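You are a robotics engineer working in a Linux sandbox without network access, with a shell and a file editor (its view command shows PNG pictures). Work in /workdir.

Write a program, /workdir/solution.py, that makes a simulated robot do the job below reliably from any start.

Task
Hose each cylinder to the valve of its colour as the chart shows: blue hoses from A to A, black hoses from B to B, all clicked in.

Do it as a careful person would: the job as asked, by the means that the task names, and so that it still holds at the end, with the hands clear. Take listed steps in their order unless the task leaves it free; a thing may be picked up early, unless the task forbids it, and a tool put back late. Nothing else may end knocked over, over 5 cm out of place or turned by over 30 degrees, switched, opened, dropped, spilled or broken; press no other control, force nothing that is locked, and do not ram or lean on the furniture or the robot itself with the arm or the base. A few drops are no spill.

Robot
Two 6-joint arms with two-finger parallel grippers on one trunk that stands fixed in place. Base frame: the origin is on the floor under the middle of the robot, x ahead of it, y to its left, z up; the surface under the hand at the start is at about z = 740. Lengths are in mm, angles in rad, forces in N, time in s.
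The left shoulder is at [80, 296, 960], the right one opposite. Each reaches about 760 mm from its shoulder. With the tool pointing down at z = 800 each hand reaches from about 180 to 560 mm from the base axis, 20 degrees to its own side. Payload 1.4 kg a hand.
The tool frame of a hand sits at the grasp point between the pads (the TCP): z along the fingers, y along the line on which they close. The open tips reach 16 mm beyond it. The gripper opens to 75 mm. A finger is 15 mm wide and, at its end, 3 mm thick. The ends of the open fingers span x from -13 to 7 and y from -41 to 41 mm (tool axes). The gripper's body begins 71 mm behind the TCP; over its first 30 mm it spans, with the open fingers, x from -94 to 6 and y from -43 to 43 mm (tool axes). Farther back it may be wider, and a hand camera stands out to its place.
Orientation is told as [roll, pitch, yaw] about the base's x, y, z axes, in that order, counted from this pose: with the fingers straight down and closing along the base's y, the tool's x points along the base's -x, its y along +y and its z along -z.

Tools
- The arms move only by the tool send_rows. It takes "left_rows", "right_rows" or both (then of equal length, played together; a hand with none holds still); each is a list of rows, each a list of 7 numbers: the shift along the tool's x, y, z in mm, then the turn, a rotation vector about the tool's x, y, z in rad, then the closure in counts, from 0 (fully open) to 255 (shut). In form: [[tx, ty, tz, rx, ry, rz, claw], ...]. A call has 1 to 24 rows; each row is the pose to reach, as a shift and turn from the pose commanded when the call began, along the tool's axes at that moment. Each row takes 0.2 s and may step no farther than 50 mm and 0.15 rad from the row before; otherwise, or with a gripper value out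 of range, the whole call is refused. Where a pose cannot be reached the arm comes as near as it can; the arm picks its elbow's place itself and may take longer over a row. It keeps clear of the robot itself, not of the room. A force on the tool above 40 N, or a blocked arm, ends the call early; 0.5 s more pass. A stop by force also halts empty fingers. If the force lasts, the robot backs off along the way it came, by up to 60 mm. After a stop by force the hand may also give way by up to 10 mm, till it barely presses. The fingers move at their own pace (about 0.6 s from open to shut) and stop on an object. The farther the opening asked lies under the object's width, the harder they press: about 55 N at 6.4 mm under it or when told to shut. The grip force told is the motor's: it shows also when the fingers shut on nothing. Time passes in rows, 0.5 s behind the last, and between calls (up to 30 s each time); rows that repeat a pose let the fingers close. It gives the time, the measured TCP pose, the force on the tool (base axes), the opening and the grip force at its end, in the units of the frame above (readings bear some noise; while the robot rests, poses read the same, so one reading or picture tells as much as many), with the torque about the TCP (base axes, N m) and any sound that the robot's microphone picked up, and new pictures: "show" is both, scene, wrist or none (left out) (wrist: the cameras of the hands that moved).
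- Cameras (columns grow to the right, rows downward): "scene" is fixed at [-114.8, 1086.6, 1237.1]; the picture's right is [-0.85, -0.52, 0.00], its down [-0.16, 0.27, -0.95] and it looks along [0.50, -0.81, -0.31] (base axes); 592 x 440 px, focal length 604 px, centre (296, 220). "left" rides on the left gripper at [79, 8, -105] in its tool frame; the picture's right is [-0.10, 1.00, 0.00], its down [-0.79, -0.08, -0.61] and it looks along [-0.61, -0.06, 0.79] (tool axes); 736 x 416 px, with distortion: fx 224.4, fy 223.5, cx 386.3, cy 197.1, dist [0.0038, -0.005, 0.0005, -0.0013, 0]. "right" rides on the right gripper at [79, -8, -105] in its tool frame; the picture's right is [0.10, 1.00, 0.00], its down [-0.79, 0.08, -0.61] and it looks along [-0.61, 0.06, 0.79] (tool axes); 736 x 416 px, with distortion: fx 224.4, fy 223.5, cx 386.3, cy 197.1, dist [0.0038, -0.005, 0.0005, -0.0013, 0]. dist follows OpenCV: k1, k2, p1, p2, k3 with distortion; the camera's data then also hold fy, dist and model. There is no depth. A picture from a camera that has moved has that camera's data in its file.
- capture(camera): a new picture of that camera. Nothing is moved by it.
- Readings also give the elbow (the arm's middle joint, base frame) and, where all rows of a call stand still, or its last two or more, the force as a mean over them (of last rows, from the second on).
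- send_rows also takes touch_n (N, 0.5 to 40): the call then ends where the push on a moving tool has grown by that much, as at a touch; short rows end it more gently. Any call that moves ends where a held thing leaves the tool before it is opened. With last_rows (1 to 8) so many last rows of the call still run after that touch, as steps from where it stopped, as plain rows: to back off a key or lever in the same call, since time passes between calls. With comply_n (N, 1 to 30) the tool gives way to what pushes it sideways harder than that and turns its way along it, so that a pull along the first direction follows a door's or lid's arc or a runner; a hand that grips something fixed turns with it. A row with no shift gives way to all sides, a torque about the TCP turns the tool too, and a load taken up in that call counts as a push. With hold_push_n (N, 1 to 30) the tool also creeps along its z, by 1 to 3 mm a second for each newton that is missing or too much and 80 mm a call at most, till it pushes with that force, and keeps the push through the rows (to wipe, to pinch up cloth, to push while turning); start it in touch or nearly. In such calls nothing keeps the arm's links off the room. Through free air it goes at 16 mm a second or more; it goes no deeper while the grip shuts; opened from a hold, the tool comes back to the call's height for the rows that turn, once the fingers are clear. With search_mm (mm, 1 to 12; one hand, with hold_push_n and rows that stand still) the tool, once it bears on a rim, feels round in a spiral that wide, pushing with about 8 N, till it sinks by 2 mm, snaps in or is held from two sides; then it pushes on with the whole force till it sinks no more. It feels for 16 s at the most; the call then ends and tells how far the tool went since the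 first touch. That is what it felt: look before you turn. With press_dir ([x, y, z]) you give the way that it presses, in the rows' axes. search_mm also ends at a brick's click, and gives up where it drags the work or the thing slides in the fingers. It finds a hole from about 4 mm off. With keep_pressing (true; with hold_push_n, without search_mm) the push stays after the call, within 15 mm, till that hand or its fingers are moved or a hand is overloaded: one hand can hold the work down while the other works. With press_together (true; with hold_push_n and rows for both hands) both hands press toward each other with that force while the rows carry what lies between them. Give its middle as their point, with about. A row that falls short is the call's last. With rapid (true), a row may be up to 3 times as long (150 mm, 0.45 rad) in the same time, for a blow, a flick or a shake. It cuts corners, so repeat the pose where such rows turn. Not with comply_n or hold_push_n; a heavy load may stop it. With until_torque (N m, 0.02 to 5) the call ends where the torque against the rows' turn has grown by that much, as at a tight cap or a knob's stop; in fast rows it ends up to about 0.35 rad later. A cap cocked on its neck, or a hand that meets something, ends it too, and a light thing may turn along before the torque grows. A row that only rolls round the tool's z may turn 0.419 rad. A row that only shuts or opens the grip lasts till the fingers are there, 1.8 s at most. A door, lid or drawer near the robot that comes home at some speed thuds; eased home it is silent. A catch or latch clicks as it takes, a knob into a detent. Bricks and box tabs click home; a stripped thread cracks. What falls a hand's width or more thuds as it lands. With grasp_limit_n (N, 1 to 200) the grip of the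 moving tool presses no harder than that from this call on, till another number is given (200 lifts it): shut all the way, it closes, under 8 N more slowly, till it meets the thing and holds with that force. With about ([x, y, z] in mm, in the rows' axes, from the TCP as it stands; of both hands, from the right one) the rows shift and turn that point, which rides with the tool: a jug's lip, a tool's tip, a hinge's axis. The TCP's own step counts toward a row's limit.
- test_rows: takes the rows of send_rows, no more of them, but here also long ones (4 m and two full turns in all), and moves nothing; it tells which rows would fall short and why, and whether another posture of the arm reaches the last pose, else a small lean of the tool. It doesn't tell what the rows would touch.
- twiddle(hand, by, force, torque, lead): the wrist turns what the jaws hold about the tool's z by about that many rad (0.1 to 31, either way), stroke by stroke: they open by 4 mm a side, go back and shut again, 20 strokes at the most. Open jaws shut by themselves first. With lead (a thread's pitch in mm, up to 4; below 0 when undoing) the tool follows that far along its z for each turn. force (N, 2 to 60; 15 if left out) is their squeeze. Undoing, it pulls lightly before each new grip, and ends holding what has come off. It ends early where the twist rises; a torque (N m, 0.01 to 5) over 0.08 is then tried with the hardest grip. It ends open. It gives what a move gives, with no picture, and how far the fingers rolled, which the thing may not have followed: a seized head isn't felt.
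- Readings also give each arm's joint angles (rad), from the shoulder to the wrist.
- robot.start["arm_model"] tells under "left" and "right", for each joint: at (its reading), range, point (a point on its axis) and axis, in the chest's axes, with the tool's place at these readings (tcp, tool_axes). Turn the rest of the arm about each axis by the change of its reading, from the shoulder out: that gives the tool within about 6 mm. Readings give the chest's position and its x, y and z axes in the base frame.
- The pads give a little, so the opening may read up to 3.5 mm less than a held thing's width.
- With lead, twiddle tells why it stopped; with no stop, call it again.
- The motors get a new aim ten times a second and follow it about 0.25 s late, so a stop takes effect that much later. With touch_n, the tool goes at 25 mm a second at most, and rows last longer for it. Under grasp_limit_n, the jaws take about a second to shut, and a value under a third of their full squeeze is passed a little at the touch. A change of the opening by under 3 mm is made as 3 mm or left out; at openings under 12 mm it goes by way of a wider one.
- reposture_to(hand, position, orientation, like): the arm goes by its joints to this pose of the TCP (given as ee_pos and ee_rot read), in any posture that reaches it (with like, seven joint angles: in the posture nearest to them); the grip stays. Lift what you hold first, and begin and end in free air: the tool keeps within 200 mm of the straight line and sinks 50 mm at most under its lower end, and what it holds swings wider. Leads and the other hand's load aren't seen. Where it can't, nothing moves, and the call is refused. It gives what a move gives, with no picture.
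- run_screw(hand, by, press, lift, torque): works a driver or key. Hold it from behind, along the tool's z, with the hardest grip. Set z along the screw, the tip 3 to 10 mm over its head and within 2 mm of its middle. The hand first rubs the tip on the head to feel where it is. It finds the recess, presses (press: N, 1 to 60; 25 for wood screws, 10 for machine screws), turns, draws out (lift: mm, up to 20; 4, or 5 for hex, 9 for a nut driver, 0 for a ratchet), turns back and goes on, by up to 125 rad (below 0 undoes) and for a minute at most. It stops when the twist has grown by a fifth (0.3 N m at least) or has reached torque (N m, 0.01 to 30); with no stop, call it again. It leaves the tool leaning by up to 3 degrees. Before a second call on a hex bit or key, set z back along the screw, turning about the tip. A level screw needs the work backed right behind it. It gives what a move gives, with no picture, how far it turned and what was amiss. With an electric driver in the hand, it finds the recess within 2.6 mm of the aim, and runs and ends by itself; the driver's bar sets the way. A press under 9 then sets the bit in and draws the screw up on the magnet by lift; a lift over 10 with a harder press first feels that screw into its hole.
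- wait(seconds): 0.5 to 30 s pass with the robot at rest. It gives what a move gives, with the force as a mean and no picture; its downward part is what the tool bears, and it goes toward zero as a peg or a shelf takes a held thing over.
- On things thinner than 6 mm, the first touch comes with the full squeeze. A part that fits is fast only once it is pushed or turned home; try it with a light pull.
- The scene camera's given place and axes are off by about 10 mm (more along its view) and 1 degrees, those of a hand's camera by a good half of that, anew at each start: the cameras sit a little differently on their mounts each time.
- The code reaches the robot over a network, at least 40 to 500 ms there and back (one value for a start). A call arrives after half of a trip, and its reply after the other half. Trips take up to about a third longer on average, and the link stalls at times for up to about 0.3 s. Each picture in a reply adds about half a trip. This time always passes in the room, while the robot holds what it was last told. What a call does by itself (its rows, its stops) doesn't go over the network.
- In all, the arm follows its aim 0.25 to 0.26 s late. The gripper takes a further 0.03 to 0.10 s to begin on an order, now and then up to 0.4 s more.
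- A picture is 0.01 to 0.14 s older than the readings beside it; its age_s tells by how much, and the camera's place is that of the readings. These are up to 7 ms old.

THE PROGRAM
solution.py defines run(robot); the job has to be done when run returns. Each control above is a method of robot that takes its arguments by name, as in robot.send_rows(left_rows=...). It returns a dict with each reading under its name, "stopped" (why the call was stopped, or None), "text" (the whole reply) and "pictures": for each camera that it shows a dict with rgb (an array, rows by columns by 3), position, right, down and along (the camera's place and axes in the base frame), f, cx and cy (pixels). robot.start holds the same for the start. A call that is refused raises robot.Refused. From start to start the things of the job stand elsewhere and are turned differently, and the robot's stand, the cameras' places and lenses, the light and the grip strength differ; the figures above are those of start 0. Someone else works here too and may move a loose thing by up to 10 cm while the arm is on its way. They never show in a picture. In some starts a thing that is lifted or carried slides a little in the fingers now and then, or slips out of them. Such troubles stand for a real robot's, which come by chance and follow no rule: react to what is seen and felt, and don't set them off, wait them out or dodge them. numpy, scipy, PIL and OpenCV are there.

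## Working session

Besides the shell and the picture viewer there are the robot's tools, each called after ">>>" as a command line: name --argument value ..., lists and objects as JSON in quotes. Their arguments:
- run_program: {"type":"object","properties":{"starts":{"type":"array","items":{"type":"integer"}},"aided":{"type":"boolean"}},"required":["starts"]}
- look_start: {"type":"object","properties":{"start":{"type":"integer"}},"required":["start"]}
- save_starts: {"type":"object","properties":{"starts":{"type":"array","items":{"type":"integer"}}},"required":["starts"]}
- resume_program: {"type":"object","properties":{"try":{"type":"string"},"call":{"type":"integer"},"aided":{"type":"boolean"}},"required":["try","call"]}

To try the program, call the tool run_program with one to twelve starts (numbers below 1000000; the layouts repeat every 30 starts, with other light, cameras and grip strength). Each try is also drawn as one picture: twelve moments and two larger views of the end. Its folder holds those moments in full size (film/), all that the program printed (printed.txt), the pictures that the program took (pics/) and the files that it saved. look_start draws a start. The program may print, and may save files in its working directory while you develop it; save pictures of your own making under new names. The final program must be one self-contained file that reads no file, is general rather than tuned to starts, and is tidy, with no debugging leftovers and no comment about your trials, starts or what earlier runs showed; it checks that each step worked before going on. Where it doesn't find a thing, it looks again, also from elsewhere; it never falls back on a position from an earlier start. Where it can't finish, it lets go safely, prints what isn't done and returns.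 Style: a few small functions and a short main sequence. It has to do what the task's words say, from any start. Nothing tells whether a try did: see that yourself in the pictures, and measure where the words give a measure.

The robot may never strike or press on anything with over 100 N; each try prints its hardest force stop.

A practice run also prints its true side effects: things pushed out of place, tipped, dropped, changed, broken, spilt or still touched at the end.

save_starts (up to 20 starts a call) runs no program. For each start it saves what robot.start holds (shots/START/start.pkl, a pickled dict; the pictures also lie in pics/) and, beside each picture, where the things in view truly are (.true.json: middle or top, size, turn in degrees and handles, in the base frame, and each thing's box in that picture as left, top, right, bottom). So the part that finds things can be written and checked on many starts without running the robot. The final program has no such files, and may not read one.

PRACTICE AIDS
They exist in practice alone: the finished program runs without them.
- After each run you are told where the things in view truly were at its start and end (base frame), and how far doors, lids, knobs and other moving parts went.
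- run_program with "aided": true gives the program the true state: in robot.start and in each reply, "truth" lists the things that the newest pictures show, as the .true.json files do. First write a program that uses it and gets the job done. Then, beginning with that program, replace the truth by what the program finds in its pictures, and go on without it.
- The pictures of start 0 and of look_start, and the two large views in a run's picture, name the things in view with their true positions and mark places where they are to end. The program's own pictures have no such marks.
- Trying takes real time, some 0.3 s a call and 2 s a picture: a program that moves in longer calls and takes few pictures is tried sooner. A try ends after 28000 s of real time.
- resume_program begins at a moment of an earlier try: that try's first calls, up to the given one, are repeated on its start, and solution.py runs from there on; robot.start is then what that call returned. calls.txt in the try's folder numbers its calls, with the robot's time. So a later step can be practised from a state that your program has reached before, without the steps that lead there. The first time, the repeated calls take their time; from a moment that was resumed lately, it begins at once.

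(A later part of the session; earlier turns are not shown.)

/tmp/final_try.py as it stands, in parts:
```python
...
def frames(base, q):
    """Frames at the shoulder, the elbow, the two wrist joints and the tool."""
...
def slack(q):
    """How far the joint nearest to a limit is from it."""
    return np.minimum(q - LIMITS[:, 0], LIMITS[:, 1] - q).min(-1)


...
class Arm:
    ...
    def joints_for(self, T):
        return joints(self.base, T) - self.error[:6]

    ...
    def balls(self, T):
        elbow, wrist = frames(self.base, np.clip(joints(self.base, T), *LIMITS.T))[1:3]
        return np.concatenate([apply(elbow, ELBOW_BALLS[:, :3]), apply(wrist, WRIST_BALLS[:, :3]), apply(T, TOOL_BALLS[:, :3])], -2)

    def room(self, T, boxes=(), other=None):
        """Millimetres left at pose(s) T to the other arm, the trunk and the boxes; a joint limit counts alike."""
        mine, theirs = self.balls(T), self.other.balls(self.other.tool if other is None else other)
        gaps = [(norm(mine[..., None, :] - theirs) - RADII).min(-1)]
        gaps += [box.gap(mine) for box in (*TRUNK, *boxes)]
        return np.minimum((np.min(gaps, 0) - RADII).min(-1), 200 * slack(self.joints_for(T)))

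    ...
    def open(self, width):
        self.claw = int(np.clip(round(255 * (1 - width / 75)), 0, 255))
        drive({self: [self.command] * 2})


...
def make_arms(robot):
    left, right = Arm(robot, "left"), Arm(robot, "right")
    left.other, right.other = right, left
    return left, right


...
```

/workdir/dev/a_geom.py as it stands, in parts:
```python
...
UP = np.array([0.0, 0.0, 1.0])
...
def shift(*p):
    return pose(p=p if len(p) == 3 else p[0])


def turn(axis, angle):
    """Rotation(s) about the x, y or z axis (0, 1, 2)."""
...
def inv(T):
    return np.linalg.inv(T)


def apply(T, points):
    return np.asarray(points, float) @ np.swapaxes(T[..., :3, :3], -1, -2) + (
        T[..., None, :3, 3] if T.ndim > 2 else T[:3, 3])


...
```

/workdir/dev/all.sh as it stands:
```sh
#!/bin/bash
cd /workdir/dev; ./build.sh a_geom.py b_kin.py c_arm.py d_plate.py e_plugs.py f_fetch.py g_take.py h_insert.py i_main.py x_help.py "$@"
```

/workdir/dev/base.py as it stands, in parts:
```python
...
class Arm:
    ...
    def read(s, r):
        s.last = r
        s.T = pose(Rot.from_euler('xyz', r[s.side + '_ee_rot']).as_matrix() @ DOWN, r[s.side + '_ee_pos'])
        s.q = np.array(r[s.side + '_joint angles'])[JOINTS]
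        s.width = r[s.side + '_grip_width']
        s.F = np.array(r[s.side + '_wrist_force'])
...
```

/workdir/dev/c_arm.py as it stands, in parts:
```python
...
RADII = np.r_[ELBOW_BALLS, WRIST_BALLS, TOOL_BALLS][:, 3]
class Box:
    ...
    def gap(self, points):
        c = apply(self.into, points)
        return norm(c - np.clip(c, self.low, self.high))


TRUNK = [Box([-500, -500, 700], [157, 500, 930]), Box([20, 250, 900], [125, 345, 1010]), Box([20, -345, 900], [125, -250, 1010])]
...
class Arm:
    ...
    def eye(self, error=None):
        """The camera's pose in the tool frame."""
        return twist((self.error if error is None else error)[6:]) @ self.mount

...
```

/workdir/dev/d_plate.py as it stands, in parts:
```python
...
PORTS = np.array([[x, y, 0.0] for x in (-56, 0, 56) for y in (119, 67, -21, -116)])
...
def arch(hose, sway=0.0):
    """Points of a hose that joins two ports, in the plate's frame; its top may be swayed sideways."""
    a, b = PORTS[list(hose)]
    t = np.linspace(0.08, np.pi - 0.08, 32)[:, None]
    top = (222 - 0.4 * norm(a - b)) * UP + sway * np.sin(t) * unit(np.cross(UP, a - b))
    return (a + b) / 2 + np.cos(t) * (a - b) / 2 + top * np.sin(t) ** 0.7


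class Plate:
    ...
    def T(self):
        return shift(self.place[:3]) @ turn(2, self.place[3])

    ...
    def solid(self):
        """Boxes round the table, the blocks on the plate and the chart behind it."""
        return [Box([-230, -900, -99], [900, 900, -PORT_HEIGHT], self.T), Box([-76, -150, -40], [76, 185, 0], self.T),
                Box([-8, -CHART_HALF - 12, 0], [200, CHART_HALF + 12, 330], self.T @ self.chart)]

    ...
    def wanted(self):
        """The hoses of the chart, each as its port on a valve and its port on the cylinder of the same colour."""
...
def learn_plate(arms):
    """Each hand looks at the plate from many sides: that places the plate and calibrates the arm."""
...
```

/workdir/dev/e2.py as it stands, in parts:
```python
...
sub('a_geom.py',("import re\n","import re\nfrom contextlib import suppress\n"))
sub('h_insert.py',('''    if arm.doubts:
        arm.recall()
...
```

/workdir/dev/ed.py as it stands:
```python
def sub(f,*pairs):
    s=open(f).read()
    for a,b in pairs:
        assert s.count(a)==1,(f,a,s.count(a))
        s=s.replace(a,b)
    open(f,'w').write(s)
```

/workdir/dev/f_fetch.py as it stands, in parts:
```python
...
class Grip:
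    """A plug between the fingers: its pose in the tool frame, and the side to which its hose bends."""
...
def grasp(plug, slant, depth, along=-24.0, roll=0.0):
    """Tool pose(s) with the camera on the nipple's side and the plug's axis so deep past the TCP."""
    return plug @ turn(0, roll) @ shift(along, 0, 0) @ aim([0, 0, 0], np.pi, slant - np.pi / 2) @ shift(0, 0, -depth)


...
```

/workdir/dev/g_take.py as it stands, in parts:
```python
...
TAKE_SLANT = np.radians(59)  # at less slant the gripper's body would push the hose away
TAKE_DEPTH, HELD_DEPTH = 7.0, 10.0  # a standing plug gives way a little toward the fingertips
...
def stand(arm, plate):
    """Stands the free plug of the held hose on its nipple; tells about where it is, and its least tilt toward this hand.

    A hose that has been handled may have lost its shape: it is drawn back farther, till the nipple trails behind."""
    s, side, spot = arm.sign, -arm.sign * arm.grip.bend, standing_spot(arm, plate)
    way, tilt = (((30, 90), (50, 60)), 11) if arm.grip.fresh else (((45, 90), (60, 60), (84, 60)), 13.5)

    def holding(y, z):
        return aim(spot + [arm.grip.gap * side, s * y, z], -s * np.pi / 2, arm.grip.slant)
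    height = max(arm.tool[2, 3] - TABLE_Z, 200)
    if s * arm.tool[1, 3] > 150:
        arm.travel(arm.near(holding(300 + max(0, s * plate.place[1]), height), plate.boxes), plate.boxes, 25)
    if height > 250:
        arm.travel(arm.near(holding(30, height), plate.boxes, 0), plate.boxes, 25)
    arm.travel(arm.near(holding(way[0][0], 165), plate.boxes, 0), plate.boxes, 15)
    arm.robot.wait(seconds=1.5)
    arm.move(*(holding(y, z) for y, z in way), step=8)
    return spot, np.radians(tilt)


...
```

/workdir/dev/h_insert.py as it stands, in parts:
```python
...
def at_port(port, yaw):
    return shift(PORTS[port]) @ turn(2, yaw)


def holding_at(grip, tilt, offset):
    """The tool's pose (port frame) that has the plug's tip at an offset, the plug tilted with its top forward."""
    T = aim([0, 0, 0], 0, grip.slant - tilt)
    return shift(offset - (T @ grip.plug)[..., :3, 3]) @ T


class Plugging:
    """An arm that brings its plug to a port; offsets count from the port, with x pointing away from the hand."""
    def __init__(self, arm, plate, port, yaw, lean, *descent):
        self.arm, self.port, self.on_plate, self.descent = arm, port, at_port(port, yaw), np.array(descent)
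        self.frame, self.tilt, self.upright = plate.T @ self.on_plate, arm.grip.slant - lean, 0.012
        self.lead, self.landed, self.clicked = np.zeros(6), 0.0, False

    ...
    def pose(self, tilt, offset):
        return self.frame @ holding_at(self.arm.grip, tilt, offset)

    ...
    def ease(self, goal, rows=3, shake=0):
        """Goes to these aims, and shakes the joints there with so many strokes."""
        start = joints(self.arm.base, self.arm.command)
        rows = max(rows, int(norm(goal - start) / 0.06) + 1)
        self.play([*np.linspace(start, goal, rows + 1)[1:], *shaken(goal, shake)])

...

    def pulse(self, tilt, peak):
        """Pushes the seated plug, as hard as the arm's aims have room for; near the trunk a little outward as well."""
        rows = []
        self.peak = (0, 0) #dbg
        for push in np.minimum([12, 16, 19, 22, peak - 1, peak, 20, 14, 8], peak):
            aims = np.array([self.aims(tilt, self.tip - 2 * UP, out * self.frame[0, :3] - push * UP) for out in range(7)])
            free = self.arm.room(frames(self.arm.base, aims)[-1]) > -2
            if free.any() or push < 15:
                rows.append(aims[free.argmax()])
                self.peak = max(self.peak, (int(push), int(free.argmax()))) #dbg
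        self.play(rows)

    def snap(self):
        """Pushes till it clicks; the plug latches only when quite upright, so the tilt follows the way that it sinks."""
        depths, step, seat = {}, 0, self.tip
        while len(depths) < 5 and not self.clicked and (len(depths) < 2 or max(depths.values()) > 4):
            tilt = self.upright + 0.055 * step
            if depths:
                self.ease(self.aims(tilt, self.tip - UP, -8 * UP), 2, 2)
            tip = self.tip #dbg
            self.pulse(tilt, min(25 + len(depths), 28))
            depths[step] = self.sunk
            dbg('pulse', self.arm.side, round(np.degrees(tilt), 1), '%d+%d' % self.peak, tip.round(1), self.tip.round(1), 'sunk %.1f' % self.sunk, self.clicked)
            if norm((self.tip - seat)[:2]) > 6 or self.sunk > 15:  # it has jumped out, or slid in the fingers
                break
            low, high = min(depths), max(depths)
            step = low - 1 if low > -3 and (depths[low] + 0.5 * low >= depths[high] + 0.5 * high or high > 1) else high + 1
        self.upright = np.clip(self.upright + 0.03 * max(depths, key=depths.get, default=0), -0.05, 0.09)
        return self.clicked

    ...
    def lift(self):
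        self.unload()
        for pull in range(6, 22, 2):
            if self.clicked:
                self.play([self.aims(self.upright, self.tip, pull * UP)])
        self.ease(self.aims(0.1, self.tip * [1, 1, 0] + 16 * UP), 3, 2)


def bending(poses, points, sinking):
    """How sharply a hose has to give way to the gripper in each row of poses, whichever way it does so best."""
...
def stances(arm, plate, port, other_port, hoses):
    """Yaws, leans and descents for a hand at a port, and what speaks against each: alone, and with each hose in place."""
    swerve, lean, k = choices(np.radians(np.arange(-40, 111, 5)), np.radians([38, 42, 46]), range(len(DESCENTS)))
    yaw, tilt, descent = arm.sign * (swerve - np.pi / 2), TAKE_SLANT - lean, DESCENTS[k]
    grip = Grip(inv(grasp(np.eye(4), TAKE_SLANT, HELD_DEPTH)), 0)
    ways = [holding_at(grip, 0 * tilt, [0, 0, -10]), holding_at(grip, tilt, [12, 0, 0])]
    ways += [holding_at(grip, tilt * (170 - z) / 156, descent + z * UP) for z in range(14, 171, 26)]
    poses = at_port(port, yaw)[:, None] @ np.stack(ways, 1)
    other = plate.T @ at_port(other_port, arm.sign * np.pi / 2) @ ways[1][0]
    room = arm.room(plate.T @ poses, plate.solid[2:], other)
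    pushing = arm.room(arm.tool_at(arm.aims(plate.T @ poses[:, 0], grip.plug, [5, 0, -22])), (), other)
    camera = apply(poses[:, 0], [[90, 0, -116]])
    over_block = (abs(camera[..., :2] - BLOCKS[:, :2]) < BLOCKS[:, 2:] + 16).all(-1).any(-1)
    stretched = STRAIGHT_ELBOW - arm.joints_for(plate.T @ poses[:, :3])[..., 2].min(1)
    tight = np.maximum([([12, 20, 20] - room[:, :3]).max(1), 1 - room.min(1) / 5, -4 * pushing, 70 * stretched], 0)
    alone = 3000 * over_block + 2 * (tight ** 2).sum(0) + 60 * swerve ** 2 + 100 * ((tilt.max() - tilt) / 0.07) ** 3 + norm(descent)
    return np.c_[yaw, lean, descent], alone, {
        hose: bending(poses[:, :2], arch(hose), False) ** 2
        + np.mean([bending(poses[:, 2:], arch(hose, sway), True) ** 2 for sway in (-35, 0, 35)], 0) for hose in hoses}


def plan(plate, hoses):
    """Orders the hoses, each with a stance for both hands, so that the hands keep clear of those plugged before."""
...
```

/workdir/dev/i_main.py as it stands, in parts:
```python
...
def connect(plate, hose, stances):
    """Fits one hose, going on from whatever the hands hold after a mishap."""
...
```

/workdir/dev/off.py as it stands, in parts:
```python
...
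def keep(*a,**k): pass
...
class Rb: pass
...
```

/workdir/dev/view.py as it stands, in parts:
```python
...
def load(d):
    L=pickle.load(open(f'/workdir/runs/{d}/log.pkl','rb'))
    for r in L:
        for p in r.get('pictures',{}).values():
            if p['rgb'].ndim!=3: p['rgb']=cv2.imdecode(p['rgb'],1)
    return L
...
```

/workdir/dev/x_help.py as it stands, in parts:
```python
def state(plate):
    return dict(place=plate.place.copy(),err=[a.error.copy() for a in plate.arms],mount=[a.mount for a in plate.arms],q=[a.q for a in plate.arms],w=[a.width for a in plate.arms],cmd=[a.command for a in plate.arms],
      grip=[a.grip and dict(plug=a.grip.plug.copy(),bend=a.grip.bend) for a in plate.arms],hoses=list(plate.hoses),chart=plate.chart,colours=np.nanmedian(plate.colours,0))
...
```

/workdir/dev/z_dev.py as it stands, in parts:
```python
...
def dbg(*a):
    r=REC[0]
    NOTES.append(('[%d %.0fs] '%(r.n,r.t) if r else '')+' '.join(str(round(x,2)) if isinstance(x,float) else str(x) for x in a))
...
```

```bash
cd /workdir/dev; cat off.py; sed -n 92,226p d_plate.py
```

```text
# offline reconstruction of a tidy run: calibration from its pictures
import json, os, glob, pickle, sys, cv2, numpy as np
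sys.path.insert(0,'/workdir')
from mont import mont
np.set_printoptions(precision=2, suppress=True, linewidth=220)
def dbg(*a): print(*a)
def keep(*a,**k): pass
def tell(*a): pass
G={'dbg':dbg,'keep':keep,'tell':tell}
for f in 'a_geom b_kin c_arm d_plate e_plugs f_fetch g_take h_insert'.split(): exec(open(f+'.py').read(),G)
globals().update(G)
class Rb: pass
class Off:
    def __init__(s,run,start):
        s.d=f'/workdir/runs/{run}_start{start}/pics'
        rb=Rb(); rb.start=pickle.load(open(f'/workdir/shots/{start}/start.pkl','rb'))
        s.arms=make_arms(rb); s.plate=Plate(s.arms)
        s.S={int(os.path.basename(f).split('_')[0]):f for f in sorted(glob.glob(s.d+'/*.png')) if not os.path.basename(f).startswith('000')}
        c=f'/tmp/off_{run}_{start}.pkl'
        if os.path.exists(c):
            s.plate.place,s.arms[0].error,s.arms[1].error,s.plate.chart=pickle.load(open(c,'rb'))
        else:
            side='left'
            for n in sorted(s.S)[:26]:
                if side=='right' and 'left' in s.S[n]: break
                arm,v=s.view(n); side=arm.side
                if abs(arm.tool[1,3])>290 and len(s.plate.sightings)>14: break
                s.plate.sight(arm,v)
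            s.plate.find_chart()
            print('cal',s.plate.place,s.plate.rms,len(s.plate.sightings))
            pickle.dump((s.plate.place,s.arms[0].error,s.arms[1].error,s.plate.chart),open(c,'wb'))
    def view(s,n):
        f=s.S[n]; p=json.load(open(f[:-3]+'json')); p['rgb']=cv2.imread(f)[...,::-1]
        arm=s.arms['right' in os.path.basename(f)]
        cam=pose(Rotation.from_matrix(np.transpose([p[k] for k in("right","down","along")])).as_matrix(),p['position'])
        arm.read=cam@inv(arm.mount); arm.q=joints(arm.base,arm.read)
        return arm,View(p,arm.tool@arm.eye())
if __name__=='__main__':
    o=Off(sys.argv[1],sys.argv[2]); a,b=map(int,sys.argv[3:5])
    for n in sorted(o.S):
        if a<=n<=b:
            arm,v=o.view(n); print(n,arm.side[0],arm.tool[:3,3].round().astype(int),end=' | ')


def arch(hose, sway=0.0):
    """Points of a hose that joins two ports, in the plate's frame; its top may be swayed sideways."""
    a, b = PORTS[list(hose)]
    t = np.linspace(0.08, np.pi - 0.08, 32)[:, None]
    top = (222 - 0.4 * norm(a - b)) * UP + sway * np.sin(t) * unit(np.cross(UP, a - b))
    return (a + b) / 2 + np.cos(t) * (a - b) / 2 + top * np.sin(t) ** 0.7


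class Plate:
    def __init__(self, arms):
        self.arms, self.sightings, self.colours, self.hoses = arms, [], [], []
        self.place = np.array([450.0, 30.0, TABLE_Z + PORT_HEIGHT, 0.0])
        self.chart = shift(160, 0, -PORT_HEIGHT) @ turn(1, CHART_LEAN)

    @property
    def T(self):
        return shift(self.place[:3]) @ turn(2, self.place[3])

    @property
    def solid(self):
        """Boxes round the table, the blocks on the plate and the chart behind it."""
        return [Box([-230, -900, -99], [900, 900, -PORT_HEIGHT], self.T), Box([-76, -150, -40], [76, 185, 0], self.T),
                Box([-8, -CHART_HALF - 12, 0], [200, CHART_HALF + 12, 330], self.T @ self.chart)]

    @property
    def boxes(self):
        """The same, and boxes round the hoses that are plugged in."""
        return self.solid + [Box(arch(hose).min(0) - 12, arch(hose).max(0) + [12, 12, 0], self.T) for hose in self.hoses]

    def find_chart(self):
        """Places the chart where its foot and its sides stand out bright."""
        x, y, yaw = choices(np.arange(150, 261, 6), np.arange(-160, 161, 10), np.arange(-3, 4) * 0.05)
        charts = shift(np.c_[x, y, 0 * x - PORT_HEIGHT]) @ turn(2, yaw) @ turn(1, CHART_LEAN)
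        rims = [[[0, y, inward] for y in range(-190, 191, 38)]
                + [[0, s * (CHART_HALF - inward), z] for s in (-1, 1) for z in range(15, 160, 36)] for inward in (7, -7)]
        contrast = -x / 50
        for _, _, T, view in self.sightings:
            c = np.array([apply(inv(T) @ charts, rim) for rim in rims])
            inner, outer = sample(np.log(blur(view.rgb[..., 0], 2) + 10), view.pixel(c))
            contrast += (np.clip(inner - outer, -0.5, 0.8) * in_the_open(c).all(0)).sum(-1)
        self.chart = charts[contrast.argmax()]
        dbg('chart', self.chart[:3, 3], np.degrees(yaw[contrast.argmax()]), contrast.max())

    def sight(self, arm, view):
        """Finds the plate in a picture; keeps the camera's pose for the calibration, and the blocks' colours."""
        T = inv(self.T) @ view.T
        known = sum(s[0] is arm for s in self.sightings) > 2
        ports, pixels = trace_ports(view, T, 9.0, 0.6) if known else spot_ports(view)
        for _ in range(3):
            if len(ports) < (5 if known else 7) or len(set(ports // 4)) < (2 if known else 3):
                return False
            T = camera_from_ports(view, T, ports, pixels, 200, 0.5)
            ports, pixels = trace_ports(view, T)
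        self.sightings.append((arm, arm.q, T, view))
        rgb = sample(blur(view.rgb, 1.0), view.project(PATCHES, T)) + 5
        self.colours.append(np.where(in_the_open(apply(inv(T), PATCHES))[..., None], unit(rgb), np.nan))
        self.calibrate()
        return True

    def wanted(self):
        """The hoses of the chart, each as its port on a valve and its port on the cylinder of the same colour."""
        valves, cylinders = np.nanmedian(self.colours, 0)
        dbg('colours', valves.round(2).tolist(), cylinders.round(2).tolist())
        rows = min(permutations(range(3)), key=lambda rows: norm(valves - cylinders[list(rows)]).sum())
        if not norm(valves - cylinders[list(rows)]).max() < 0.25:
            raise Mishap("the colours of the valves and the cylinders could not be matched")
        return [(4 * valve + b, 4 * cylinder + 2 + b) for valve, cylinder in enumerate(rows) for b in (0, 1)]

    def calibrate(self):
        """Fits the plate's place, the joints' offsets and the cameras' mounts to all sightings."""
        spread = np.r_[0.02, 0.015, 0.02, 0.04, 0.03, 0.05, 6, 6, 6, 0.01, 0.01, 0.01]

        def residual(x):
            out = [[(x[2] - TABLE_Z - PORT_HEIGHT) / 0.5]]
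            for arm, error in zip(self.arms, x[4:].reshape(2, 12)):
                out.append(error / spread)
                mine = [s for s in self.sightings if s[0] is arm]
                if mine:
                    seen = shift(x[:3]) @ turn(2, x[3]) @ np.array([s[2] for s in mine])
                    D = inv(seen) @ arm.tool_at(np.array([s[1] for s in mine]), error) @ arm.eye(error)
                    out += [D[:, :3, 3].ravel() / 0.8, D[:, [2, 0, 1], [1, 2, 0]].ravel() / 0.0035]
            return np.concatenate(out)
        x = fit(residual, np.r_[self.place, self.arms[0].error, self.arms[1].error])
        self.place, self.arms[0].error, self.arms[1].error = x[:4], x[4:16], x[16:]
        self.rms=np.sqrt(np.mean(residual(x)**2)) #dbg


def park(arm, plate):
    goal = aim([250, arm.sign * 440, 960], arm.sign * 0.4)
    if norm(arm.tool[:3, 3] - goal[:3, 3]) > 40:
        arm.travel(goal, plate.boxes)


def learn_plate(arms):
    """Each hand looks at the plate from many sides: that places the plate and calibrates the arm."""
    plate = Plate(arms)
    for arm in arms:
        park(arm, plate)
    for arm in arms:
        s = arm.sign
        for p, yaw, lean in (([370, s * 100, 960], 0, 0), ([400, s * 150, 950], -s * 0.5, 0.1), ([350, s * 40, 940], 0, 0.2),
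                             ([300, s * 100, 990], 0, 0), ([450, s * 100, 990], 0, 0.1)):
            arm.travel(aim(p, yaw, lean), plate.boxes)
            if plate.sight(arm, arm.view()):
                break
        else:
            raise Mishap("the " + arm.side + " hand did not see the plate")
        for yaw, lean in ((-1.5, 0.3), (-0.6, 0.45), (0.2, 0.3), (1.0, -0.5), (1.5, -0.6), (-0.9, -0.3), (-1.6, 0.8),
                          (-1.0, 0.9), (-0.5, 0.9), (0, 0.9), (-0.7, 1.1)):
            T = over_plate(arm, plate, s * yaw, lean)
            if T is not None:
                arm.travel(T, plate.boxes)
                plate.sight(arm, arm.view())
        park(arm, plate)
    plate.find_chart()
    return plate


def over_plate(arm, plate, yaw, lean):
    """A reachable pose of this yaw and lean whose camera has the ports in the open part of its picture."""
    spots = np.stack(np.meshgrid(np.arange(-220, 80, 20), np.arange(-260, 261, 20), [100, 130, 160, 200]), -1)
    T = aim(apply(plate.T, spots.reshape(-1, 3)), yaw, lean)
    eye = inv(plate.T) @ T @ arm.eye()
    c = apply(inv(eye), PORTS)
    seen = (in_the_open(c) & (eye[:, 2:3, 3] > 0.35 * norm(c))).sum(1)
    score = np.where(arm.room(T, plate.boxes) > 30, seen - norm(c).mean(1) / 50, -99)
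    return T[score.argmax()] if score.max() > 2 else None


def in_the_open(c):
    """Whether points (camera axes) show in the part of a hand's picture that the gripper leaves free."""
    x, y = c[..., 0] / np.maximum(c[..., 2], 1), c[..., 1] / np.maximum(c[..., 2], 1)
    return (c[..., 2] > 40) & (abs(x) < 1.35) & (y > -0.75) & (y < np.maximum(-0.2, (abs(x) - 0.65) * 0.9))
```

```bash
cd /workdir/dev; cat > t127.py <<'E'
from off import *
from view import load
def mk(d):
    L=load(d); st=[r for r in L if r.get('tag')=='cal' or 'st' in r][0]['st']
    rb=Rb(); rb.start=pickle.load(open('/workdir/shots/307/start.pkl','rb'))
    arms=make_arms(rb); plate=Plate(arms); plate.place=st['place']; plate.chart=st['chart']; plate.colours=[st['colours']]
    for a,e,m,q in zip(arms,st['err'],st['mount'],st['q']): a.error=e; a.mount=m; a.q=q
    return plate
if __name__=='__main__':
  for s in (307,170,164,152,204,202):
    plate=mk('062_start%d'%s); arm=plate.arms[0]; print(s,plate.place,apply(plate.T,PORTS[1]))
    grip = Grip(inv(grasp(np.eye(4), TAKE_SLANT, HELD_DEPTH)), 0)
    for yaw in (-50,-55,-60,-65,-70,-75):
        o=[]
        for tilt in (0.012,-0.043,-0.098):
            F=plate.T@at_port(1,np.radians(yaw)); T=F@holding_at(grip,tilt,[0,0,-8])
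            best=[]
            for outs in (7,10):
              b=0
              for push in range(8,29):
                aims=np.array([arm.aims(T,grip.plug,[out,0,-push]) for out in range(outs)])
                if (arm.room(frames(arm.base,aims)[-1])>-2).any(): b=push
              best.append(b)
            C=frames(arm.base,arm.aims(T,grip.plug,[5,0,-22]))[-1]; balls=arm.balls(C); g=TRUNK[0].gap(balls)-RADII
            o.append('%s b%d %.0f slack%.0f'%(best,g.argmin(),g.min(),200*slack(arm.joints_for(C))))
        print('  ',yaw,*o,sep=' | ')
E
python3 t127.py
```

```text
307 [403.63  -14.978 777.922   0.034] [345.41   50.102 777.922]
   | -50 | [21, 25] b17 -7 slack61 | [13, 17] b17 -11 slack53 | [0, 0] b2 -19 slack47
   | -55 | [24, 27] b17 3 slack64 | [22, 26] b2 -3 slack56 | [11, 16] b2 -11 slack50
   | -60 | [27, 28] b2 15 slack68 | [26, 28] b2 6 slack61 | [24, 28] b2 -1 slack55
   | -65 | [28, 28] b2 24 slack74 | [28, 28] b2 16 slack67 | [28, 28] b2 9 slack61
   | -70 | [28, 28] b2 35 slack81 | [28, 28] b2 28 slack74 | [28, 28] b2 21 slack69
   | -75 | [28, 28] b2 48 slack90 | [28, 28] b2 41 slack84 | [28, 28] b2 35 slack78
170 [395.069 -23.324 777.872   0.013] [338.217  42.954 777.872]
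   | -50 | [21, 26] b2 -3 slack61 | [10, 15] b2 -13 slack53 | [0, 0] b2 -21 slack47
   | -55 | [25, 28] b2 4 slack64 | [19, 24] b2 -5 slack56 | [9, 14] b2 -13 slack50
   | -60 | [28, 28] b2 12 slack68 | [27, 28] b2 4 slack61 | [22, 27] b2 -3 slack55
   | -65 | [28, 28] b2 22 slack74 | [28, 28] b2 14 slack67 | [28, 28] b2 7 slack61
   | -70 | [28, 28] b2 33 slack81 | [28, 28] b2 26 slack74 | [28, 28] b2 19 slack68
   | -75 | [28, 28] b2 46 slack90 | [28, 28] b2 39 slack83 | [28, 28] b2 33 slack77
164 [395.075 -21.425 777.924   0.008] [338.522  45.109 777.924]
   | -50 | [23, 27] b2 -1 slack61 | [13, 17] b2 -11 slack54 | [0, 0] b2 -18 slack47
   | -55 | [26, 28] b2 6 slack64 | [22, 27] b2 -3 slack57 | [12, 17] b2 -10 slack51
   | -60 | [28, 28] b2 15 slack69 | [28, 28] b2 6 slack61 | [25, 28] b2 -1 slack55
   | -65 | [28, 28] b2 25 slack75 | [28, 28] b2 17 slack67 | [28, 28] b2 10 slack61
   | -70 | [28, 28] b2 36 slack82 | [28, 28] b2 28 slack75 | [28, 28] b2 22 slack69
   | -75 | [28, 28] b2 49 slack91 | [28, 28] b2 42 slack84 | [28, 28] b2 35 slack79
152 [396.968 -19.559 778.064   0.015] [339.978  46.601 778.064]
   | -50 | [23, 27] b2 -1 slack63 | [13, 17] b2 -11 slack55 | [0, 0] b2 -18 slack49
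   | -55 | [26, 28] b2 6 slack66 | [22, 27] b2 -3 slack58 | [12, 17] b2 -10 slack52
   | -60 | [28, 28] b2 15 slack70 | [28, 28] b2 6 slack63 | [25, 28] b2 -1 slack57
   | -65 | [28, 28] b2 25 slack76 | [28, 28] b2 17 slack69 | [28, 28] b2 10 slack63
   | -70 | [28, 28] b2 36 slack84 | [28, 28] b2 29 slack77 | [28, 28] b2 22 slack71
   | -75 | [28, 28] b2 49 slack92 | [28, 28] b2 42 slack86 | [28, 28] b2 36 slack80
204 [386.645  75.862 778.169  -0.001] [330.719 142.924 778.169]
   | -50 | [19, 23] b2 -5 slack24 | [0, 8] b2 -17 slack17 | [0, 0] b2 -28 slack13
   | -55 | [27, 28] b2 4 slack31 | [17, 22] b2 -7 slack25 | [0, 0] b2 -17 slack20
   | -60 | [28, 28] b2 15 slack40 | [28, 28] b2 5 slack34 | [21, 27] b2 -4 slack29
   | -65 | [28, 28] b2 28 slack50 | [28, 28] b2 19 slack45 | [28, 28] b2 11 slack40
   | -70 | [28, 28] b2 43 slack62 | [28, 28] b2 36 slack58 | [28, 28] b2 29 slack54
   | -75 | [28, 28] b2 60 slack77 | [28, 28] b2 54 slack73 | [28, 28] b2 49 slack69
202 [459.395  66.11  777.572  -0.023] [404.959 134.387 777.572]
   | -50 | [28, 28] b17 47 slack80 | [28, 28] b17 43 slack73 | [28, 28] b2 40 slack67
   | -55 | [28, 28] b17 63 slack89 | [28, 28] b17 59 slack82 | [28, 28] b2 52 slack76
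   | -60 | [28, 28] b17 80 slack99 | [28, 28] b2 73 slack92 | [28, 28] b2 65 slack87
   | -65 | [28, 28] b2 96 slack110 | [28, 28] b2 88 slack104 | [28, 28] b2 81 slack99
   | -70 | [28, 28] b1 110 slack124 | [28, 28] b1 104 slack118 | [28, 28] b1 98 slack113
   | -75 | [28, 28] b1 123 slack139 | [28, 28] b1 118 slack135 | [28, 28] b1 113 slack130
```

```bash
cd /workdir/dev; cat view.py | head -20; cat > t128.py <<'E'
from t127 import *
import re
from multiprocessing import Pool
src=open('h_insert.py').read()
D={}
for d in sorted(glob.glob('/workdir/runs/0[56]*_start*/log.pkl')):
    s=int(re.search(r'start(\d+)',d)[1]); D[s%30]=d.split('/')[-2]
def one(lay):
    try: plate=mk(D[lay])
    except Exception as e: return '%d none %s'%(lay,e)
    out=[]
    for tl in (0,-0.06):
        code=src.replace("arm.aims(plate.T @ poses[:, 0], grip.plug, [5, 0, -22])","arm.aims(plate.T @ at_port(port, yaw) @ holding_at(grip, 0*tilt+%f, [0,0,-10]), grip.plug, [5, 0, -22])"%tl)
        G['dbg']=lambda *a: out.append(' '.join(map(str,a))) if a[0]=='plan' else None
        exec(code,G)
        G['plan'](plate,plate.wanted())
    a,b=[o.split('|') for o in out]
    return '%d %s '%(lay,plate.place.round(0)[:2])+('same' if [re.sub(r'\d+@','',x) for x in a]==[re.sub(r'\d+@','',x) for x in b] else '\n   '+'|'.join(x for x in a if x not in b)+'\n   '+'|'.join(x for x in b if x not in a)+('' if [x.split()[:1] for x in a[1:]]==[x.split()[:1] for x in b[1:]] else '  ORDER '+' '.join(x.split()[0] for x in b[1:-1])))
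with Pool(4) as p:
    for r in p.imap(one,sorted(D)): print(r)
E
nproc; time python3 t128.py
```

```text
import pickle, cv2, numpy as np, sys, glob
sys.path.insert(0,'/workdir')
from mont import mont
np.set_printoptions(precision=3, suppress=True, linewidth=220)
def load(d):
    L=pickle.load(open(f'/workdir/runs/{d}/log.pkl','rb'))
    for r in L:
        for p in r.get('pictures',{}).values():
            if p['rgb'].ndim!=3: p['rgb']=cv2.imdecode(p['rgb'],1)
    return L
def shots(d):
    out=[]
    for r in load(d):
        for c,p in r.get('pictures',{}).items():
            out.append((c,p,r))
    return out
def bgr(p): return np.ascontiguousarray(p['rgb'][:,:,::-1])
def dbg(*a): print(*a)
def keep(*a,**k): pass
class Rb: pass
2
0 [495.  28.] same
1 [450. -33.] same
2 [397. -20.] 
    0,10 0@-90/305@80[0,-32] | 1,11 429@-55[-30,-30]/1@80 | 4,2 86@-55[-30,30]/355@55[-30,30] 
    4,2 42@-55/295@60[-30,30] | 0,10 23@-90/305@80[0,-32] | 1,11 572@-60*[-30,-30]/1@80   ORDER 8,6 5,3 4,2 0,10 1,11
3 [457. -13.] same
4 [495.  17.] same
5 [488.  76.] same
6 [460.  17.] same
7 [404. -15.] 
    0,10 0@-90/305@80[0,-32] | 1,11 429@-55[-30,-30]/1@80 | 4,2 86@-55[-30,30]/355@55[-30,30] 
    4,2 42@-55/294@55[-30,30] | 0,10 23@-90/305@80[0,-32] | 1,11 572@-60*[-30,-30]/1@80   ORDER 8,6 5,3 4,2 0,10 1,11
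8 [391.  69.] 
    0,10 0@-90/305@80[0,-32] | 1,11 429@-55[-30,-30]/1@80 | 4,2 86@-55[-30,30]/355@55[-30,30] 
    4,2 42@-55/295@60[-30,30] | 0,10 23@-90/305@80[0,-32] | 1,11 572@-60*[-30,-30]/1@80   ORDER 8,6 5,3 4,2 0,10 1,11
9 [499. -18.] same
10 [399. -25.] 
    0,10 0@-90/305@80[0,-32] | 1,11 429@-55[-30,-30]/1@80 | 4,2 86@-55[-30,30]/355@55[-30,30] 
    4,2 42@-55/295@60[-30,30] | 0,10 23@-90/305@80[0,-32] | 1,11 572@-60*[-30,-30]/1@80   ORDER 8,6 5,3 4,2 0,10 1,11
11 [387. -13.] 
    4,2 42@-55/294@55[-30,30] | 1,11 572@-60*[-30,-30]/1@80 
    4,2 42@-55/295@60[-30,30] | 1,11 614@-65*[-30,-30]/1@80 
12 [490. 131.] same
13 [492.  18.] same
14 [395. -21.] 
    0,10 0@-90/305@80[0,-32] | 1,11 429@-55[-30,-30]/1@80 | 4,2 86@-55[-30,30]/355@55[-30,30] 
    4,2 42@-55/295@60[-30,30] | 0,10 23@-90/305@80[0,-32] | 1,11 572@-60*[-30,-30]/1@80   ORDER 8,6 5,3 4,2 0,10 1,11
15 [494. -18.] same
16 [412.  68.] same
17 [490.  29.] same
18 [449.  86.] 
    1,11 223@-35[-30,-30]/1@80 
    1,11 234@-40[-30,-30]/1@80 
19 [498. -23.] same
20 [395. -23.] 
    0,10 0@-90/305@80[0,-32] | 1,11 429@-55[-30,-30]/1@80 | 4,2 86@-55[-30,30]/355@55[-30,30] 
    4,2 42@-55/295@60[-30,30] | 0,10 23@-90/305@80[0,-32] | 1,11 572@-60*[-30,-30]/1@80   ORDER 8,6 5,3 4,2 0,10 1,11
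21 [511. 105.] same
22 [459.  66.] same
23 none list index out of range
24 [387.  76.] 
    4,2 42@-55/294@55[-30,30] | 1,11 572@-60*[-30,-30]/1@80 
    4,2 42@-55/295@60[-30,30] | 1,11 598@-60*[-30,-30]/1@80 
25 [496. -75.] same
26 [444. 118.] same
27 [445. -21.] same
28 [496.  66.] same
29 [503. -42.] same
real	3m16.854s
user	6m6.264s
sys	0m6.069s
```

```bash
cd /workdir/runs; for f in $(grep -l "1,11 [0-9]*@-6[05]" 0[45]*_start*/notes.txt); do d=$(dirname $f); echo $d $(grep -h "] plan" $f | grep -o "1,11 [^|]*") $(grep -h "DONE\|NOTE" $f | sed 's/.*DONE//; s/.*NOTE//' | tr -d '\n') $(grep -c MISHAP $f); done; echo; for f in $(grep -l "1,11 [0-9]*@-5[05]" 05*_start*/notes.txt); do d=$(dirname $f); echo $d $(grep -h "] plan" $f | grep -o "1,11 [^|]*") $(grep -h "DONE\|NOTE" $f | sed 's/.*DONE//; s/.*NOTE//' | tr -d '\n') $(grep -c MISHAP $f); done
```

```text
052_start68 1,11 620@-65*[-30,-30]/1@80 (9, 7) True (8, 6) True (5, 3) True (4, 2) True (0, 10) True (1, 11) True empty 1
052_start74 1,11 620@-65*[-30,-30]/1@80 (9, 7) True (8, 6) True (5, 3) True (4, 2) True 8
052_start92 1,11 620@-65*[-30,-30]/1@80 (9, 7) True (8, 6) True (5, 3) True (4, 2) True (0, 10) False (1, 11) True empty 0 6
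053_start127 1,11 614@-65*[-30,-30]/1@80 (9, 7) True (8, 6) True (5, 3) True (4, 2) True (0, 10) True 6
053_start130 1,11 614@-65*[-30,-30]/1@80 (9, 7) True (8, 6) True (5, 3) True (4, 2) True (0, 10) True (1, 11) True empty 1
053_start136 1,11 572@-60*[-30,-30]/1@80 (9, 7) True (8, 6) True 14
053_start92 1,11 614@-65*[-30,-30]/1@80 (9, 7) True (8, 6) True (5, 3) True (4, 2) True (0, 10) True (1, 11) True empty 3 0
055_start127 1,11 614@-65*[-30,-30]/1@80 (9, 7) True (8, 6) True (5, 3) True (4, 2) True (0, 10) True 5
055_start140 1,11 712@-65*[-30,-30]/1@80 (9, 7) True (8, 6) True (5, 3) True (4, 2) True 4
055_start144 1,11 694@-65*[-30,-30]/1@80 (9, 7) True (8, 6) True (5, 3) True (4, 2) True (0, 10) True 3
056_start161 1,11 572@-60*[-30,-30]/1@80 (0, 10) True (1, 11) True 2
057_start191 1,11 572@-60*[-30,-30]/1@80 (9, 7) True (8, 6) True (5, 3) True (4, 2) True (0, 10) True (1, 11) True empty 1

053_start123 1,11 324@-50[-30,-30]/1@80 (9, 7) True (8, 6) True (5, 3) True (0, 10) True 3
055_start123 1,11 382@-50[-30,-30]/1@80 (9, 7) True (8, 6) True (5, 3) True (4, 2) True (0, 10) True (1, 11) True empty 0
055_start138 1,11 324@-50[-30,-30]/1@80 (9, 7) True (8, 6) True (5, 3) True (0, 10) True (1, 11) True (4, 2) True empty 0
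055_start142 1,11 324@-50[-30,-30]/1@80 (9, 7) True (8, 6) True (5, 3) False (0, 10) True 17
055_start146 1,11 324@-50[-30,-30]/1@80 (9, 7) True (8, 6) True (5, 3) True (0, 10) True 4
055_start147 1,11 382@-50[-30,-30]/1@80 (9, 7) True (8, 6) True (5, 3) True (4, 2) True (0, 10) True (1, 11) True empty 0
056_start152 1,11 429@-55[-30,-30]/1@80 (0, 10) True 5
056_start157 1,11 429@-55[-30,-30]/1@80 (0, 10) True (1, 11) True 0
056_start158 1,11 429@-55[-30,-30]/1@80 (0, 10) True 2
056_start160 1,11 429@-55[-30,-30]/1@80 (0, 10) True 5
056_start164 1,11 429@-55[-30,-30]/1@80 (0, 10) True 4
056_start166 1,11 382@-50[-30,-30]/1@80 (0, 10) True 6
056_start170 1,11 429@-55[-30,-30]/1@80 (0, 10) True 4
056_start174 1,11 526@-55[-30,-30]/1@80 (0, 10) True (1, 11) True 0
057_start182 1,11 429@-55[-30,-30]/1@80 (9, 7) True (8, 6) True (5, 3) True (0, 10) True (1, 11) True (4, 2) True empty 0
057_start187 1,11 429@-55[-30,-30]/1@80 (9, 7) True (8, 6) True (5, 3) True (0, 10) True (1, 11) True 6
057_start188 1,11 429@-55[-30,-30]/1@80 (9, 7) True (8, 6) True (5, 3) True (0, 10) True (1, 11) True (4, 2) True empty 1
057_start190 1,11 429@-55[-30,-30]/1@80 (9, 7) True (8, 6) True (5, 3) True (0, 10) True (1, 11) True (4, 2) True empty 0
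057_start194 1,11 429@-55[-30,-30]/1@80 (9, 7) True (8, 6) True (5, 3) True (0, 10) True (1, 11) True (4, 2) True empty 0
057_start196 1,11 382@-50[-30,-30]/1@80 (9, 7) True (8, 6) True (5, 3) True (4, 2) True (0, 10) True (1, 11) True empty 3
057_start200 1,11 429@-55[-30,-30]/1@80 (9, 7) True (8, 6) True (5, 3) True (0, 10) True (1, 11) True (4, 2) True empty 0
057_start204 1,11 523@-55[-30,-30]/1@80 (9, 7) True (8, 6) True (5, 3) True (0, 10) True (1, 11) True (4, 2) True empty 4
```

```bash
cd /workdir/dev; cat > t129.py <<'E'
from t127 import *
for s,yaws in ((307,(-55,-60,-65,-70)),(152,(-55,-60,-65,-70)),(166,(-50,-55,-60,-65)),(202,(-35,-40,-45,-50)),(123,(-35,-40,-45,-50))):
    plate=mk('062_start%d'%s); arm=plate.arms[0]; print(s,plate.place)
    grip = Grip(inv(grasp(np.eye(4), TAKE_SLANT, HELD_DEPTH)), 0)
    for yaw in yaws:
        o=[]
        for tilt in (0.012,-0.043,-0.098):
            F=plate.T@at_port(1,np.radians(yaw)); T=F@holding_at(grip,tilt,[0,0,-8])
            best=[]
            for out in (0,3,6):
                aims=np.array([arm.aims(T,grip.plug,[out,0,-push]) for push in range(0,29,2)])
                ok=arm.room(frames(arm.base,aims)[-1])>-2
                best.append(2*int(ok.sum())-2)
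            o.append(best)
        poses=(at_port(1,np.radians(yaw))@holding_at(grip,0,[0,0,-10]))[None,None]
        print('  ',yaw,*o,'bend',[round(float(bending(poses,arch(h),False)[0]),1) for h in ((0,10),(5,3),(4,2))],'room',arm.room(plate.T@poses[0],plate.solid[2:]),sep=' | ')
E
python3 t129.py
```

```text
307 [403.63  -14.978 777.922   0.034]
   | -55 | [16, 20, 24] | [12, 16, 22] | [2, 6, 10] | bend | [2.2, 0.0, 0.0] | room | [19.166]
   | -60 | [18, 22, 26] | [18, 22, 26] | [14, 18, 24] | bend | [3.4, 0.0, 0.0] | room | [27.542]
   | -65 | [22, 26, 28] | [20, 24, 28] | [20, 24, 28] | bend | [4.6, 0.0, 0.0] | room | [37.198]
   | -70 | [26, 28, 28] | [24, 28, 28] | [24, 28, 28] | bend | [11.6, 0.0, 0.0] | room | [48.136]
152 [396.968 -19.559 778.064   0.015]
   | -55 | [18, 22, 26] | [12, 16, 22] | [2, 6, 12] | bend | [2.2, 0.0, 0.0] | room | [16.631]
   | -60 | [22, 24, 28] | [20, 24, 28] | [14, 20, 24] | bend | [3.4, 0.0, 0.0] | room | [25.042]
   | -65 | [24, 28, 28] | [24, 26, 28] | [22, 26, 28] | bend | [4.6, 0.0, 0.0] | room | [34.739]
   | -70 | [28, 28, 28] | [26, 28, 28] | [26, 28, 28] | bend | [11.6, 0.0, 0.0] | room | [45.72]
166 [412.466  68.333 777.696  -0.015]
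   | -50 | [16, 20, 24] | [16, 20, 24] | [4, 10, 16] | bend | [0.9, 0.0, 0.0] | room | [22.695]
   | -55 | [18, 24, 28] | [18, 22, 26] | [18, 22, 26] | bend | [2.2, 0.0, 0.0] | room | [33.254]
   | -60 | [22, 28, 28] | [22, 26, 28] | [22, 26, 28] | bend | [3.4, 0.0, 0.0] | room | [45.434]
   | -65 | [28, 28, 28] | [26, 28, 28] | [26, 28, 28] | bend | [4.6, 0.0, 0.0] | room | [59.282]
202 [459.395  66.11  777.572  -0.023]
   | -35 | [18, 22, 24] | [18, 20, 24] | [16, 20, 22] | bend | [0.0, 0.0, 0.0] | room | [42.5]
   | -40 | [20, 24, 26] | [18, 22, 26] | [18, 22, 24] | bend | [0.0, 0.0, 0.0] | room | [49.526]
   | -45 | [22, 26, 28] | [22, 24, 28] | [20, 24, 28] | bend | [0.0, 0.0, 0.0] | room | [57.935]
   | -50 | [24, 28, 28] | [24, 28, 28] | [22, 26, 28] | bend | [0.9, 0.0, 0.0] | room | [67.746]
123 [457.35  -12.641 777.574   0.028]
   | -35 | [20, 24, 26] | [20, 22, 26] | [18, 22, 24] | bend | [0.0, 0.0, 0.0] | room | [41.35]
   | -40 | [22, 24, 28] | [20, 24, 26] | [20, 22, 26] | bend | [0.0, 0.0, 0.0] | room | [46.223]
   | -45 | [24, 26, 28] | [22, 26, 28] | [22, 24, 28] | bend | [0.0, 0.0, 0.0] | room | [52.284]
   | -50 | [26, 28, 28] | [24, 28, 28] | [24, 26, 28] | bend | [0.9, 0.0, 0.0] | room | [59.527]
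```

```bash
cd /workdir/dev; cat > t130.py <<'E'
import sys,glob,re,collections
C=collections.defaultdict(list)
for d in sorted(glob.glob('/workdir/runs/05[57]_start*')):
    for l in open(d+'/notes.txt'):
        m=re.search(r'STEP \((\d+), (\d+)\)',l)
        if m: hose=int(m[1]),int(m[2])
        m=re.search(r'\] pulse (left|right) (\S+) (\d+)\+(\d)',l)
        if m and d.split('/')[-1][:3]=='057': C[hose[m[1]=='right']].append('%s:%s+%s%s'%(m[2],m[3],m[4],'*' if 'True' in l else ''))
for p in sorted(C): print(p,*C[p])
E
python3 t130.py
```

```text
0 0.7:25+0* 0.7:25+0* 0.7:25+0* 0.7:25+0* 0.7:25+0* 0.7:25+0 -2.5:26+0* 0.7:25+0* 0.7:25+0* 0.7:25+0* 0.7:25+0* 0.7:25+0* 0.7:25+0*
1 0.7:25+6* 0.7:25+3 -2.5:26+5 0.7:25+4* 0.7:22+5 -2.5:20+6* 0.7:25+5 -2.5:25+6 -5.6:14+0 3.8:28+6 7.0:28+5 0.7:25+6* 0.7:25+6* 0.7:25+4 -2.5:19+6 3.8:27+5* 0.7:25+6* 0.7:25+6* 0.7:25+6* 0.7:25+4 -2.5:26+6 -5.6:22+3 3.8:28+5 7.0:28+4 0.7:25+6 -2.5:22+4 3.8:27+6 7.0:28+5 0.7:25+4 -2.5:19+6 3.8:27+5 7.0:28+5 -5.6:14+0 0.7:25+5 -2.5:16+6 3.8:27+5 7.0:28+5 -5.6:14+0 0.7:25+5* 0.7:25+6*
2 0.7:25+5* 0.7:25+1* 0.7:25+4* 0.7:25+5* 0.7:25+5* 0.7:25+5* 0.7:25+3 -2.5:26+5* 0.7:24+6* 0.7:25+0* 0.7:25+5* 0.7:25+1*
3 0.7:25+0* 0.7:25+0* 0.7:25+0* 0.7:25+0* 0.7:25+0* 0.7:25+0* 0.7:25+0* 0.7:25+0 -2.5:26+0* 0.7:25+0* 0.7:25+0* 0.7:25+0* 0.7:25+0 -2.5:26+0*
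4 0.7:25+0 -2.5:26+0* 0.7:25+0* 0.7:25+0* 0.7:25+0* 0.7:25+0 -2.5:26+1* 0.7:25+0* 0.7:25+0* 0.7:25+0* 0.7:25+0* 0.7:25+0* 0.7:25+0*
5 0.7:25+0* 0.7:25+0* 0.7:25+0* 0.7:25+0* 0.7:25+0* 0.7:25+0* 0.7:25+0 -2.5:26+0* 0.7:25+0* 0.7:25+0* 0.7:25+0* 0.7:25+0 -2.5:26+0* 0.7:25+0*
6 0.7:25+0* 0.7:25+0* 0.7:25+0 -2.5:26+0 3.8:27+0 7.0:28+0 -5.6:28+2 2.4:25+0 -0.7:26+0 5.6:27+0 8.7:28+0 -3.9:28+1 0.7:25+0* 0.7:25+0* 0.7:25+0* 0.7:25+0* 0.7:25+0* 0.7:25+0* 0.7:25+0* 0.7:25+0* 0.7:25+0* 0.7:25+0*
7 0.7:25+0* 0.7:25+0* 0.7:25+0* 0.7:25+0* 0.7:25+0* 0.7:25+0* 0.7:25+0* 0.7:25+0* 0.7:25+0* 0.7:25+0* 0.7:25+0* 0.7:25+0 -2.5:26+0*
8 0.7:25+0* 0.7:25+0* 0.7:25+0* 0.7:25+0* 0.7:25+0* 0.7:25+0 -2.5:26+0* 0.7:25+0* 0.7:25+0* 0.7:25+0* 0.7:25+0* 0.7:25+0* 0.7:25+0*
9 0.7:25+0* 0.7:25+0* 0.7:25+0* 0.7:25+0* 0.7:25+0* 0.7:25+0* 0.7:25+0* 0.7:25+0* 0.7:25+0* 0.7:25+0* 0.7:25+0* 0.7:25+0*
10 0.7:25+0* 0.7:25+0* 0.7:25+0* 0.7:25+0* 0.7:25+0* 0.7:25+0* 0.7:25+0* 0.7:25+0* 0.7:25+0* 0.7:25+0* 0.7:25+0* 0.7:25+0 -2.5:26+0 3.8:27+0*
11 0.7:25+0* 0.7:25+0* 0.7:25+0* 0.7:25+0* 0.7:25+0* 0.7:25+0 -2.5:26+0* 0.7:25+0* 0.7:25+0* 0.7:25+0* 0.7:25+0* 0.7:25+0 -2.5:26+0* 0.7:25+0*
```

```bash
cd /workdir/dev; mkdir -p ../dev_bak_062; cp a_geom.py b_kin.py c_arm.py d_plate.py e_plugs.py f_fetch.py g_take.py h_insert.py i_main.py ../dev_bak_062/; cat e_two.py; python3 - <<'E'
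from ed import sub
sub('h_insert.py',
("self.lead, self.landed, self.clicked = np.zeros(6), 0.0, False","self.lead, self.swing, self.landed, self.clicked = np.zeros(6), 0.0, 0.0, False"),
("return self.frame @ holding_at(self.arm.grip, tilt, offset)","return self.frame @ shift(offset) @ turn(2, self.swing) @ holding_at(self.arm.grip, tilt, [0, 0, 0])"),
('''    def pulse(self, tilt, peak):
        """Pushes the seated plug, as hard as the arm's aims have room for; near the trunk a little outward as well."""
''','''    def pushes(self, tilt, push):
        """Aims that push the seated plug down and from 0 to 6 N outward, and which of them are clear of the trunk."""
        aims = np.array([self.aims(tilt, self.tip - 2 * UP, out * self.frame[0, :3] - push * UP) for out in range(7)])
        return aims, self.arm.room(frames(self.arm.base, aims)[-1]) > -2

    def retilt(self, tilt):
        """Gives the seated plug another tilt; where a push needs the room, the hand swings a little away from the trunk."""
        while abs(self.swing) < 0.15 and not self.pushes(tilt, 24)[1][:4].any():
            self.swing -= 0.06 * self.arm.sign
        self.ease(self.aims(tilt, self.tip - UP, -8 * UP), 2, 2)

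    def pulse(self, tilt, peak):
        """Pushes the seated plug, as hard as the arm's aims have room for."""
'''),
('''            aims = np.array([self.aims(tilt, self.tip - 2 * UP, out * self.frame[0, :3] - push * UP) for out in range(7)])
            free = self.arm.room(frames(self.arm.base, aims)[-1]) > -2
''','''            aims, free = self.pushes(tilt, push)
'''),
('''                self.ease(self.aims(tilt, self.tip - UP, -8 * UP), 2, 2)
            tip = self.tip #dbg''','''                self.retilt(tilt)
            tip = self.tip #dbg'''),
("'sunk %.1f' % self.sunk, self.clicked)","'sw %.2f' % self.swing, 'sunk %.1f' % self.sunk, self.clicked)"),
('''        self.ease(self.aims(0.1, self.tip * [1, 1, 0] + 16 * UP), 3, 2)''','''        self.swing = 0.0
        self.ease(self.aims(0.1, self.tip * [1, 1, 0] + 16 * UP), 3, 2)'''))
sub('g_take.py',("(84, 60)), 13.5)","(84, 60)), 15)"))
E
grep -n "def shift" -A12 a_geom.py; grep -n "\.pose(\|self.aims(" h_insert.py | cut -c1-150
cat > e_exp2.py <<'E'

_push_home = Plugging.push_home
FORCED = [1]
def push_home(self):
    if FORCED[0] > 0 and self.port == 1:
        FORCED[0] -= 1
        ok = self.snap()
        dbg('FORCED', self.arm.side, ok)
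        return False
    return _push_home(self)
Plugging.push_home = push_home


def run(robot):
    plate = learn_plate(make_arms(robot))
    steps = plan(plate, plate.wanted())
    keep('cal', st=state(plate)); dbg('plate', plate.place, plate.rms, len(plate.sightings))
    for hose, stances in steps:
        if hose in ((0, 10), (1, 11)):
            connect(plate, hose, stances)
            dbg('DONE', hose, hose in plate.hoses)
TLIMIT=560
E
./all.sh e_exp2.py
```

```text
def run(robot):
    plate = learn_plate(make_arms(robot))
    steps = plan(plate, plate.wanted())
    keep('cal', st=state(plate)); dbg('plate', plate.place, plate.rms, len(plate.sightings))
    for hose, stances in steps:
        if hose in ((0, 10), (1, 11)):
            connect(plate, hose, stances)
            dbg('DONE', hose, hose in plate.hoses)
TLIMIT=700
32:def shift(*p):
33-    return pose(p=p if len(p) == 3 else p[0])
34-
35-
36-def turn(axis, angle):
37-    """Rotation(s) about the x, y or z axis (0, 1, 2)."""
38-    angle = np.asarray(angle, float)
39-    T = pose(p=np.zeros(angle.shape + (3,)))
40-    i, j = (axis + 1) % 3, (axis + 2) % 3
41-    T[..., i, i] = T[..., j, j] = np.cos(angle)
42-    T[..., j, i], T[..., i, j] = np.sin(angle), -np.sin(angle)
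43-    return T
44-
47:        return self.arm.aims(self.pose(tilt, offset), self.arm.grip.plug, self.frame[:3, :3] @ force) + self.lead
77:            self.ease(self.aims(self.tilt, over), 2, 2)
83:                self.lead = np.clip(self.lead + 0.8 * (self.aims(self.tilt, over) - self.lead - self.arm.q), -0.08, 0.08)
84:        self.ease(self.aims(self.tilt, over * [1, 1, 0], -UP))
85:        self.ease(self.aims(self.tilt, over * [1, 1, 0], -press * UP), 2)
98:            self.ease(self.aims(self.tilt, last + 1.5 * way, pull * way + [0, sideways, -press]), 1)
109:            self.ease(self.aims(self.tilt, self.tip - UP, pull / 2 * way - 9 * UP), 1)
110:            self.ease(self.aims(self.upright, self.tip - 2 * UP, -9 * UP), 5, 4)
129:        aims = np.array([self.aims(tilt, self.tip - 2 * UP, out * self.frame[0, :3] - push * UP) for out in range(7)])
136:        self.ease(self.aims(tilt, self.tip - UP, -8 * UP), 2, 2)
177:        self.ease(self.aims(self.arm.grip.slant - np.arccos(-self.arm.tool[2, 2]), self.tip + 3 * UP))
183:                self.play([self.aims(self.upright, self.tip, pull * UP)])
185:        self.ease(self.aims(0.1, self.tip * [1, 1, 0] + 16 * UP), 3, 2)
288:    carry(plate.arms, [end.pose(0, end.descent + height * UP) for end in ends])
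293:    carry(plate.arms, [end.pose(end.tilt, end.descent + [5, 0, 16]) for end in ends], 20)
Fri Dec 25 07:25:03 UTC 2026
```

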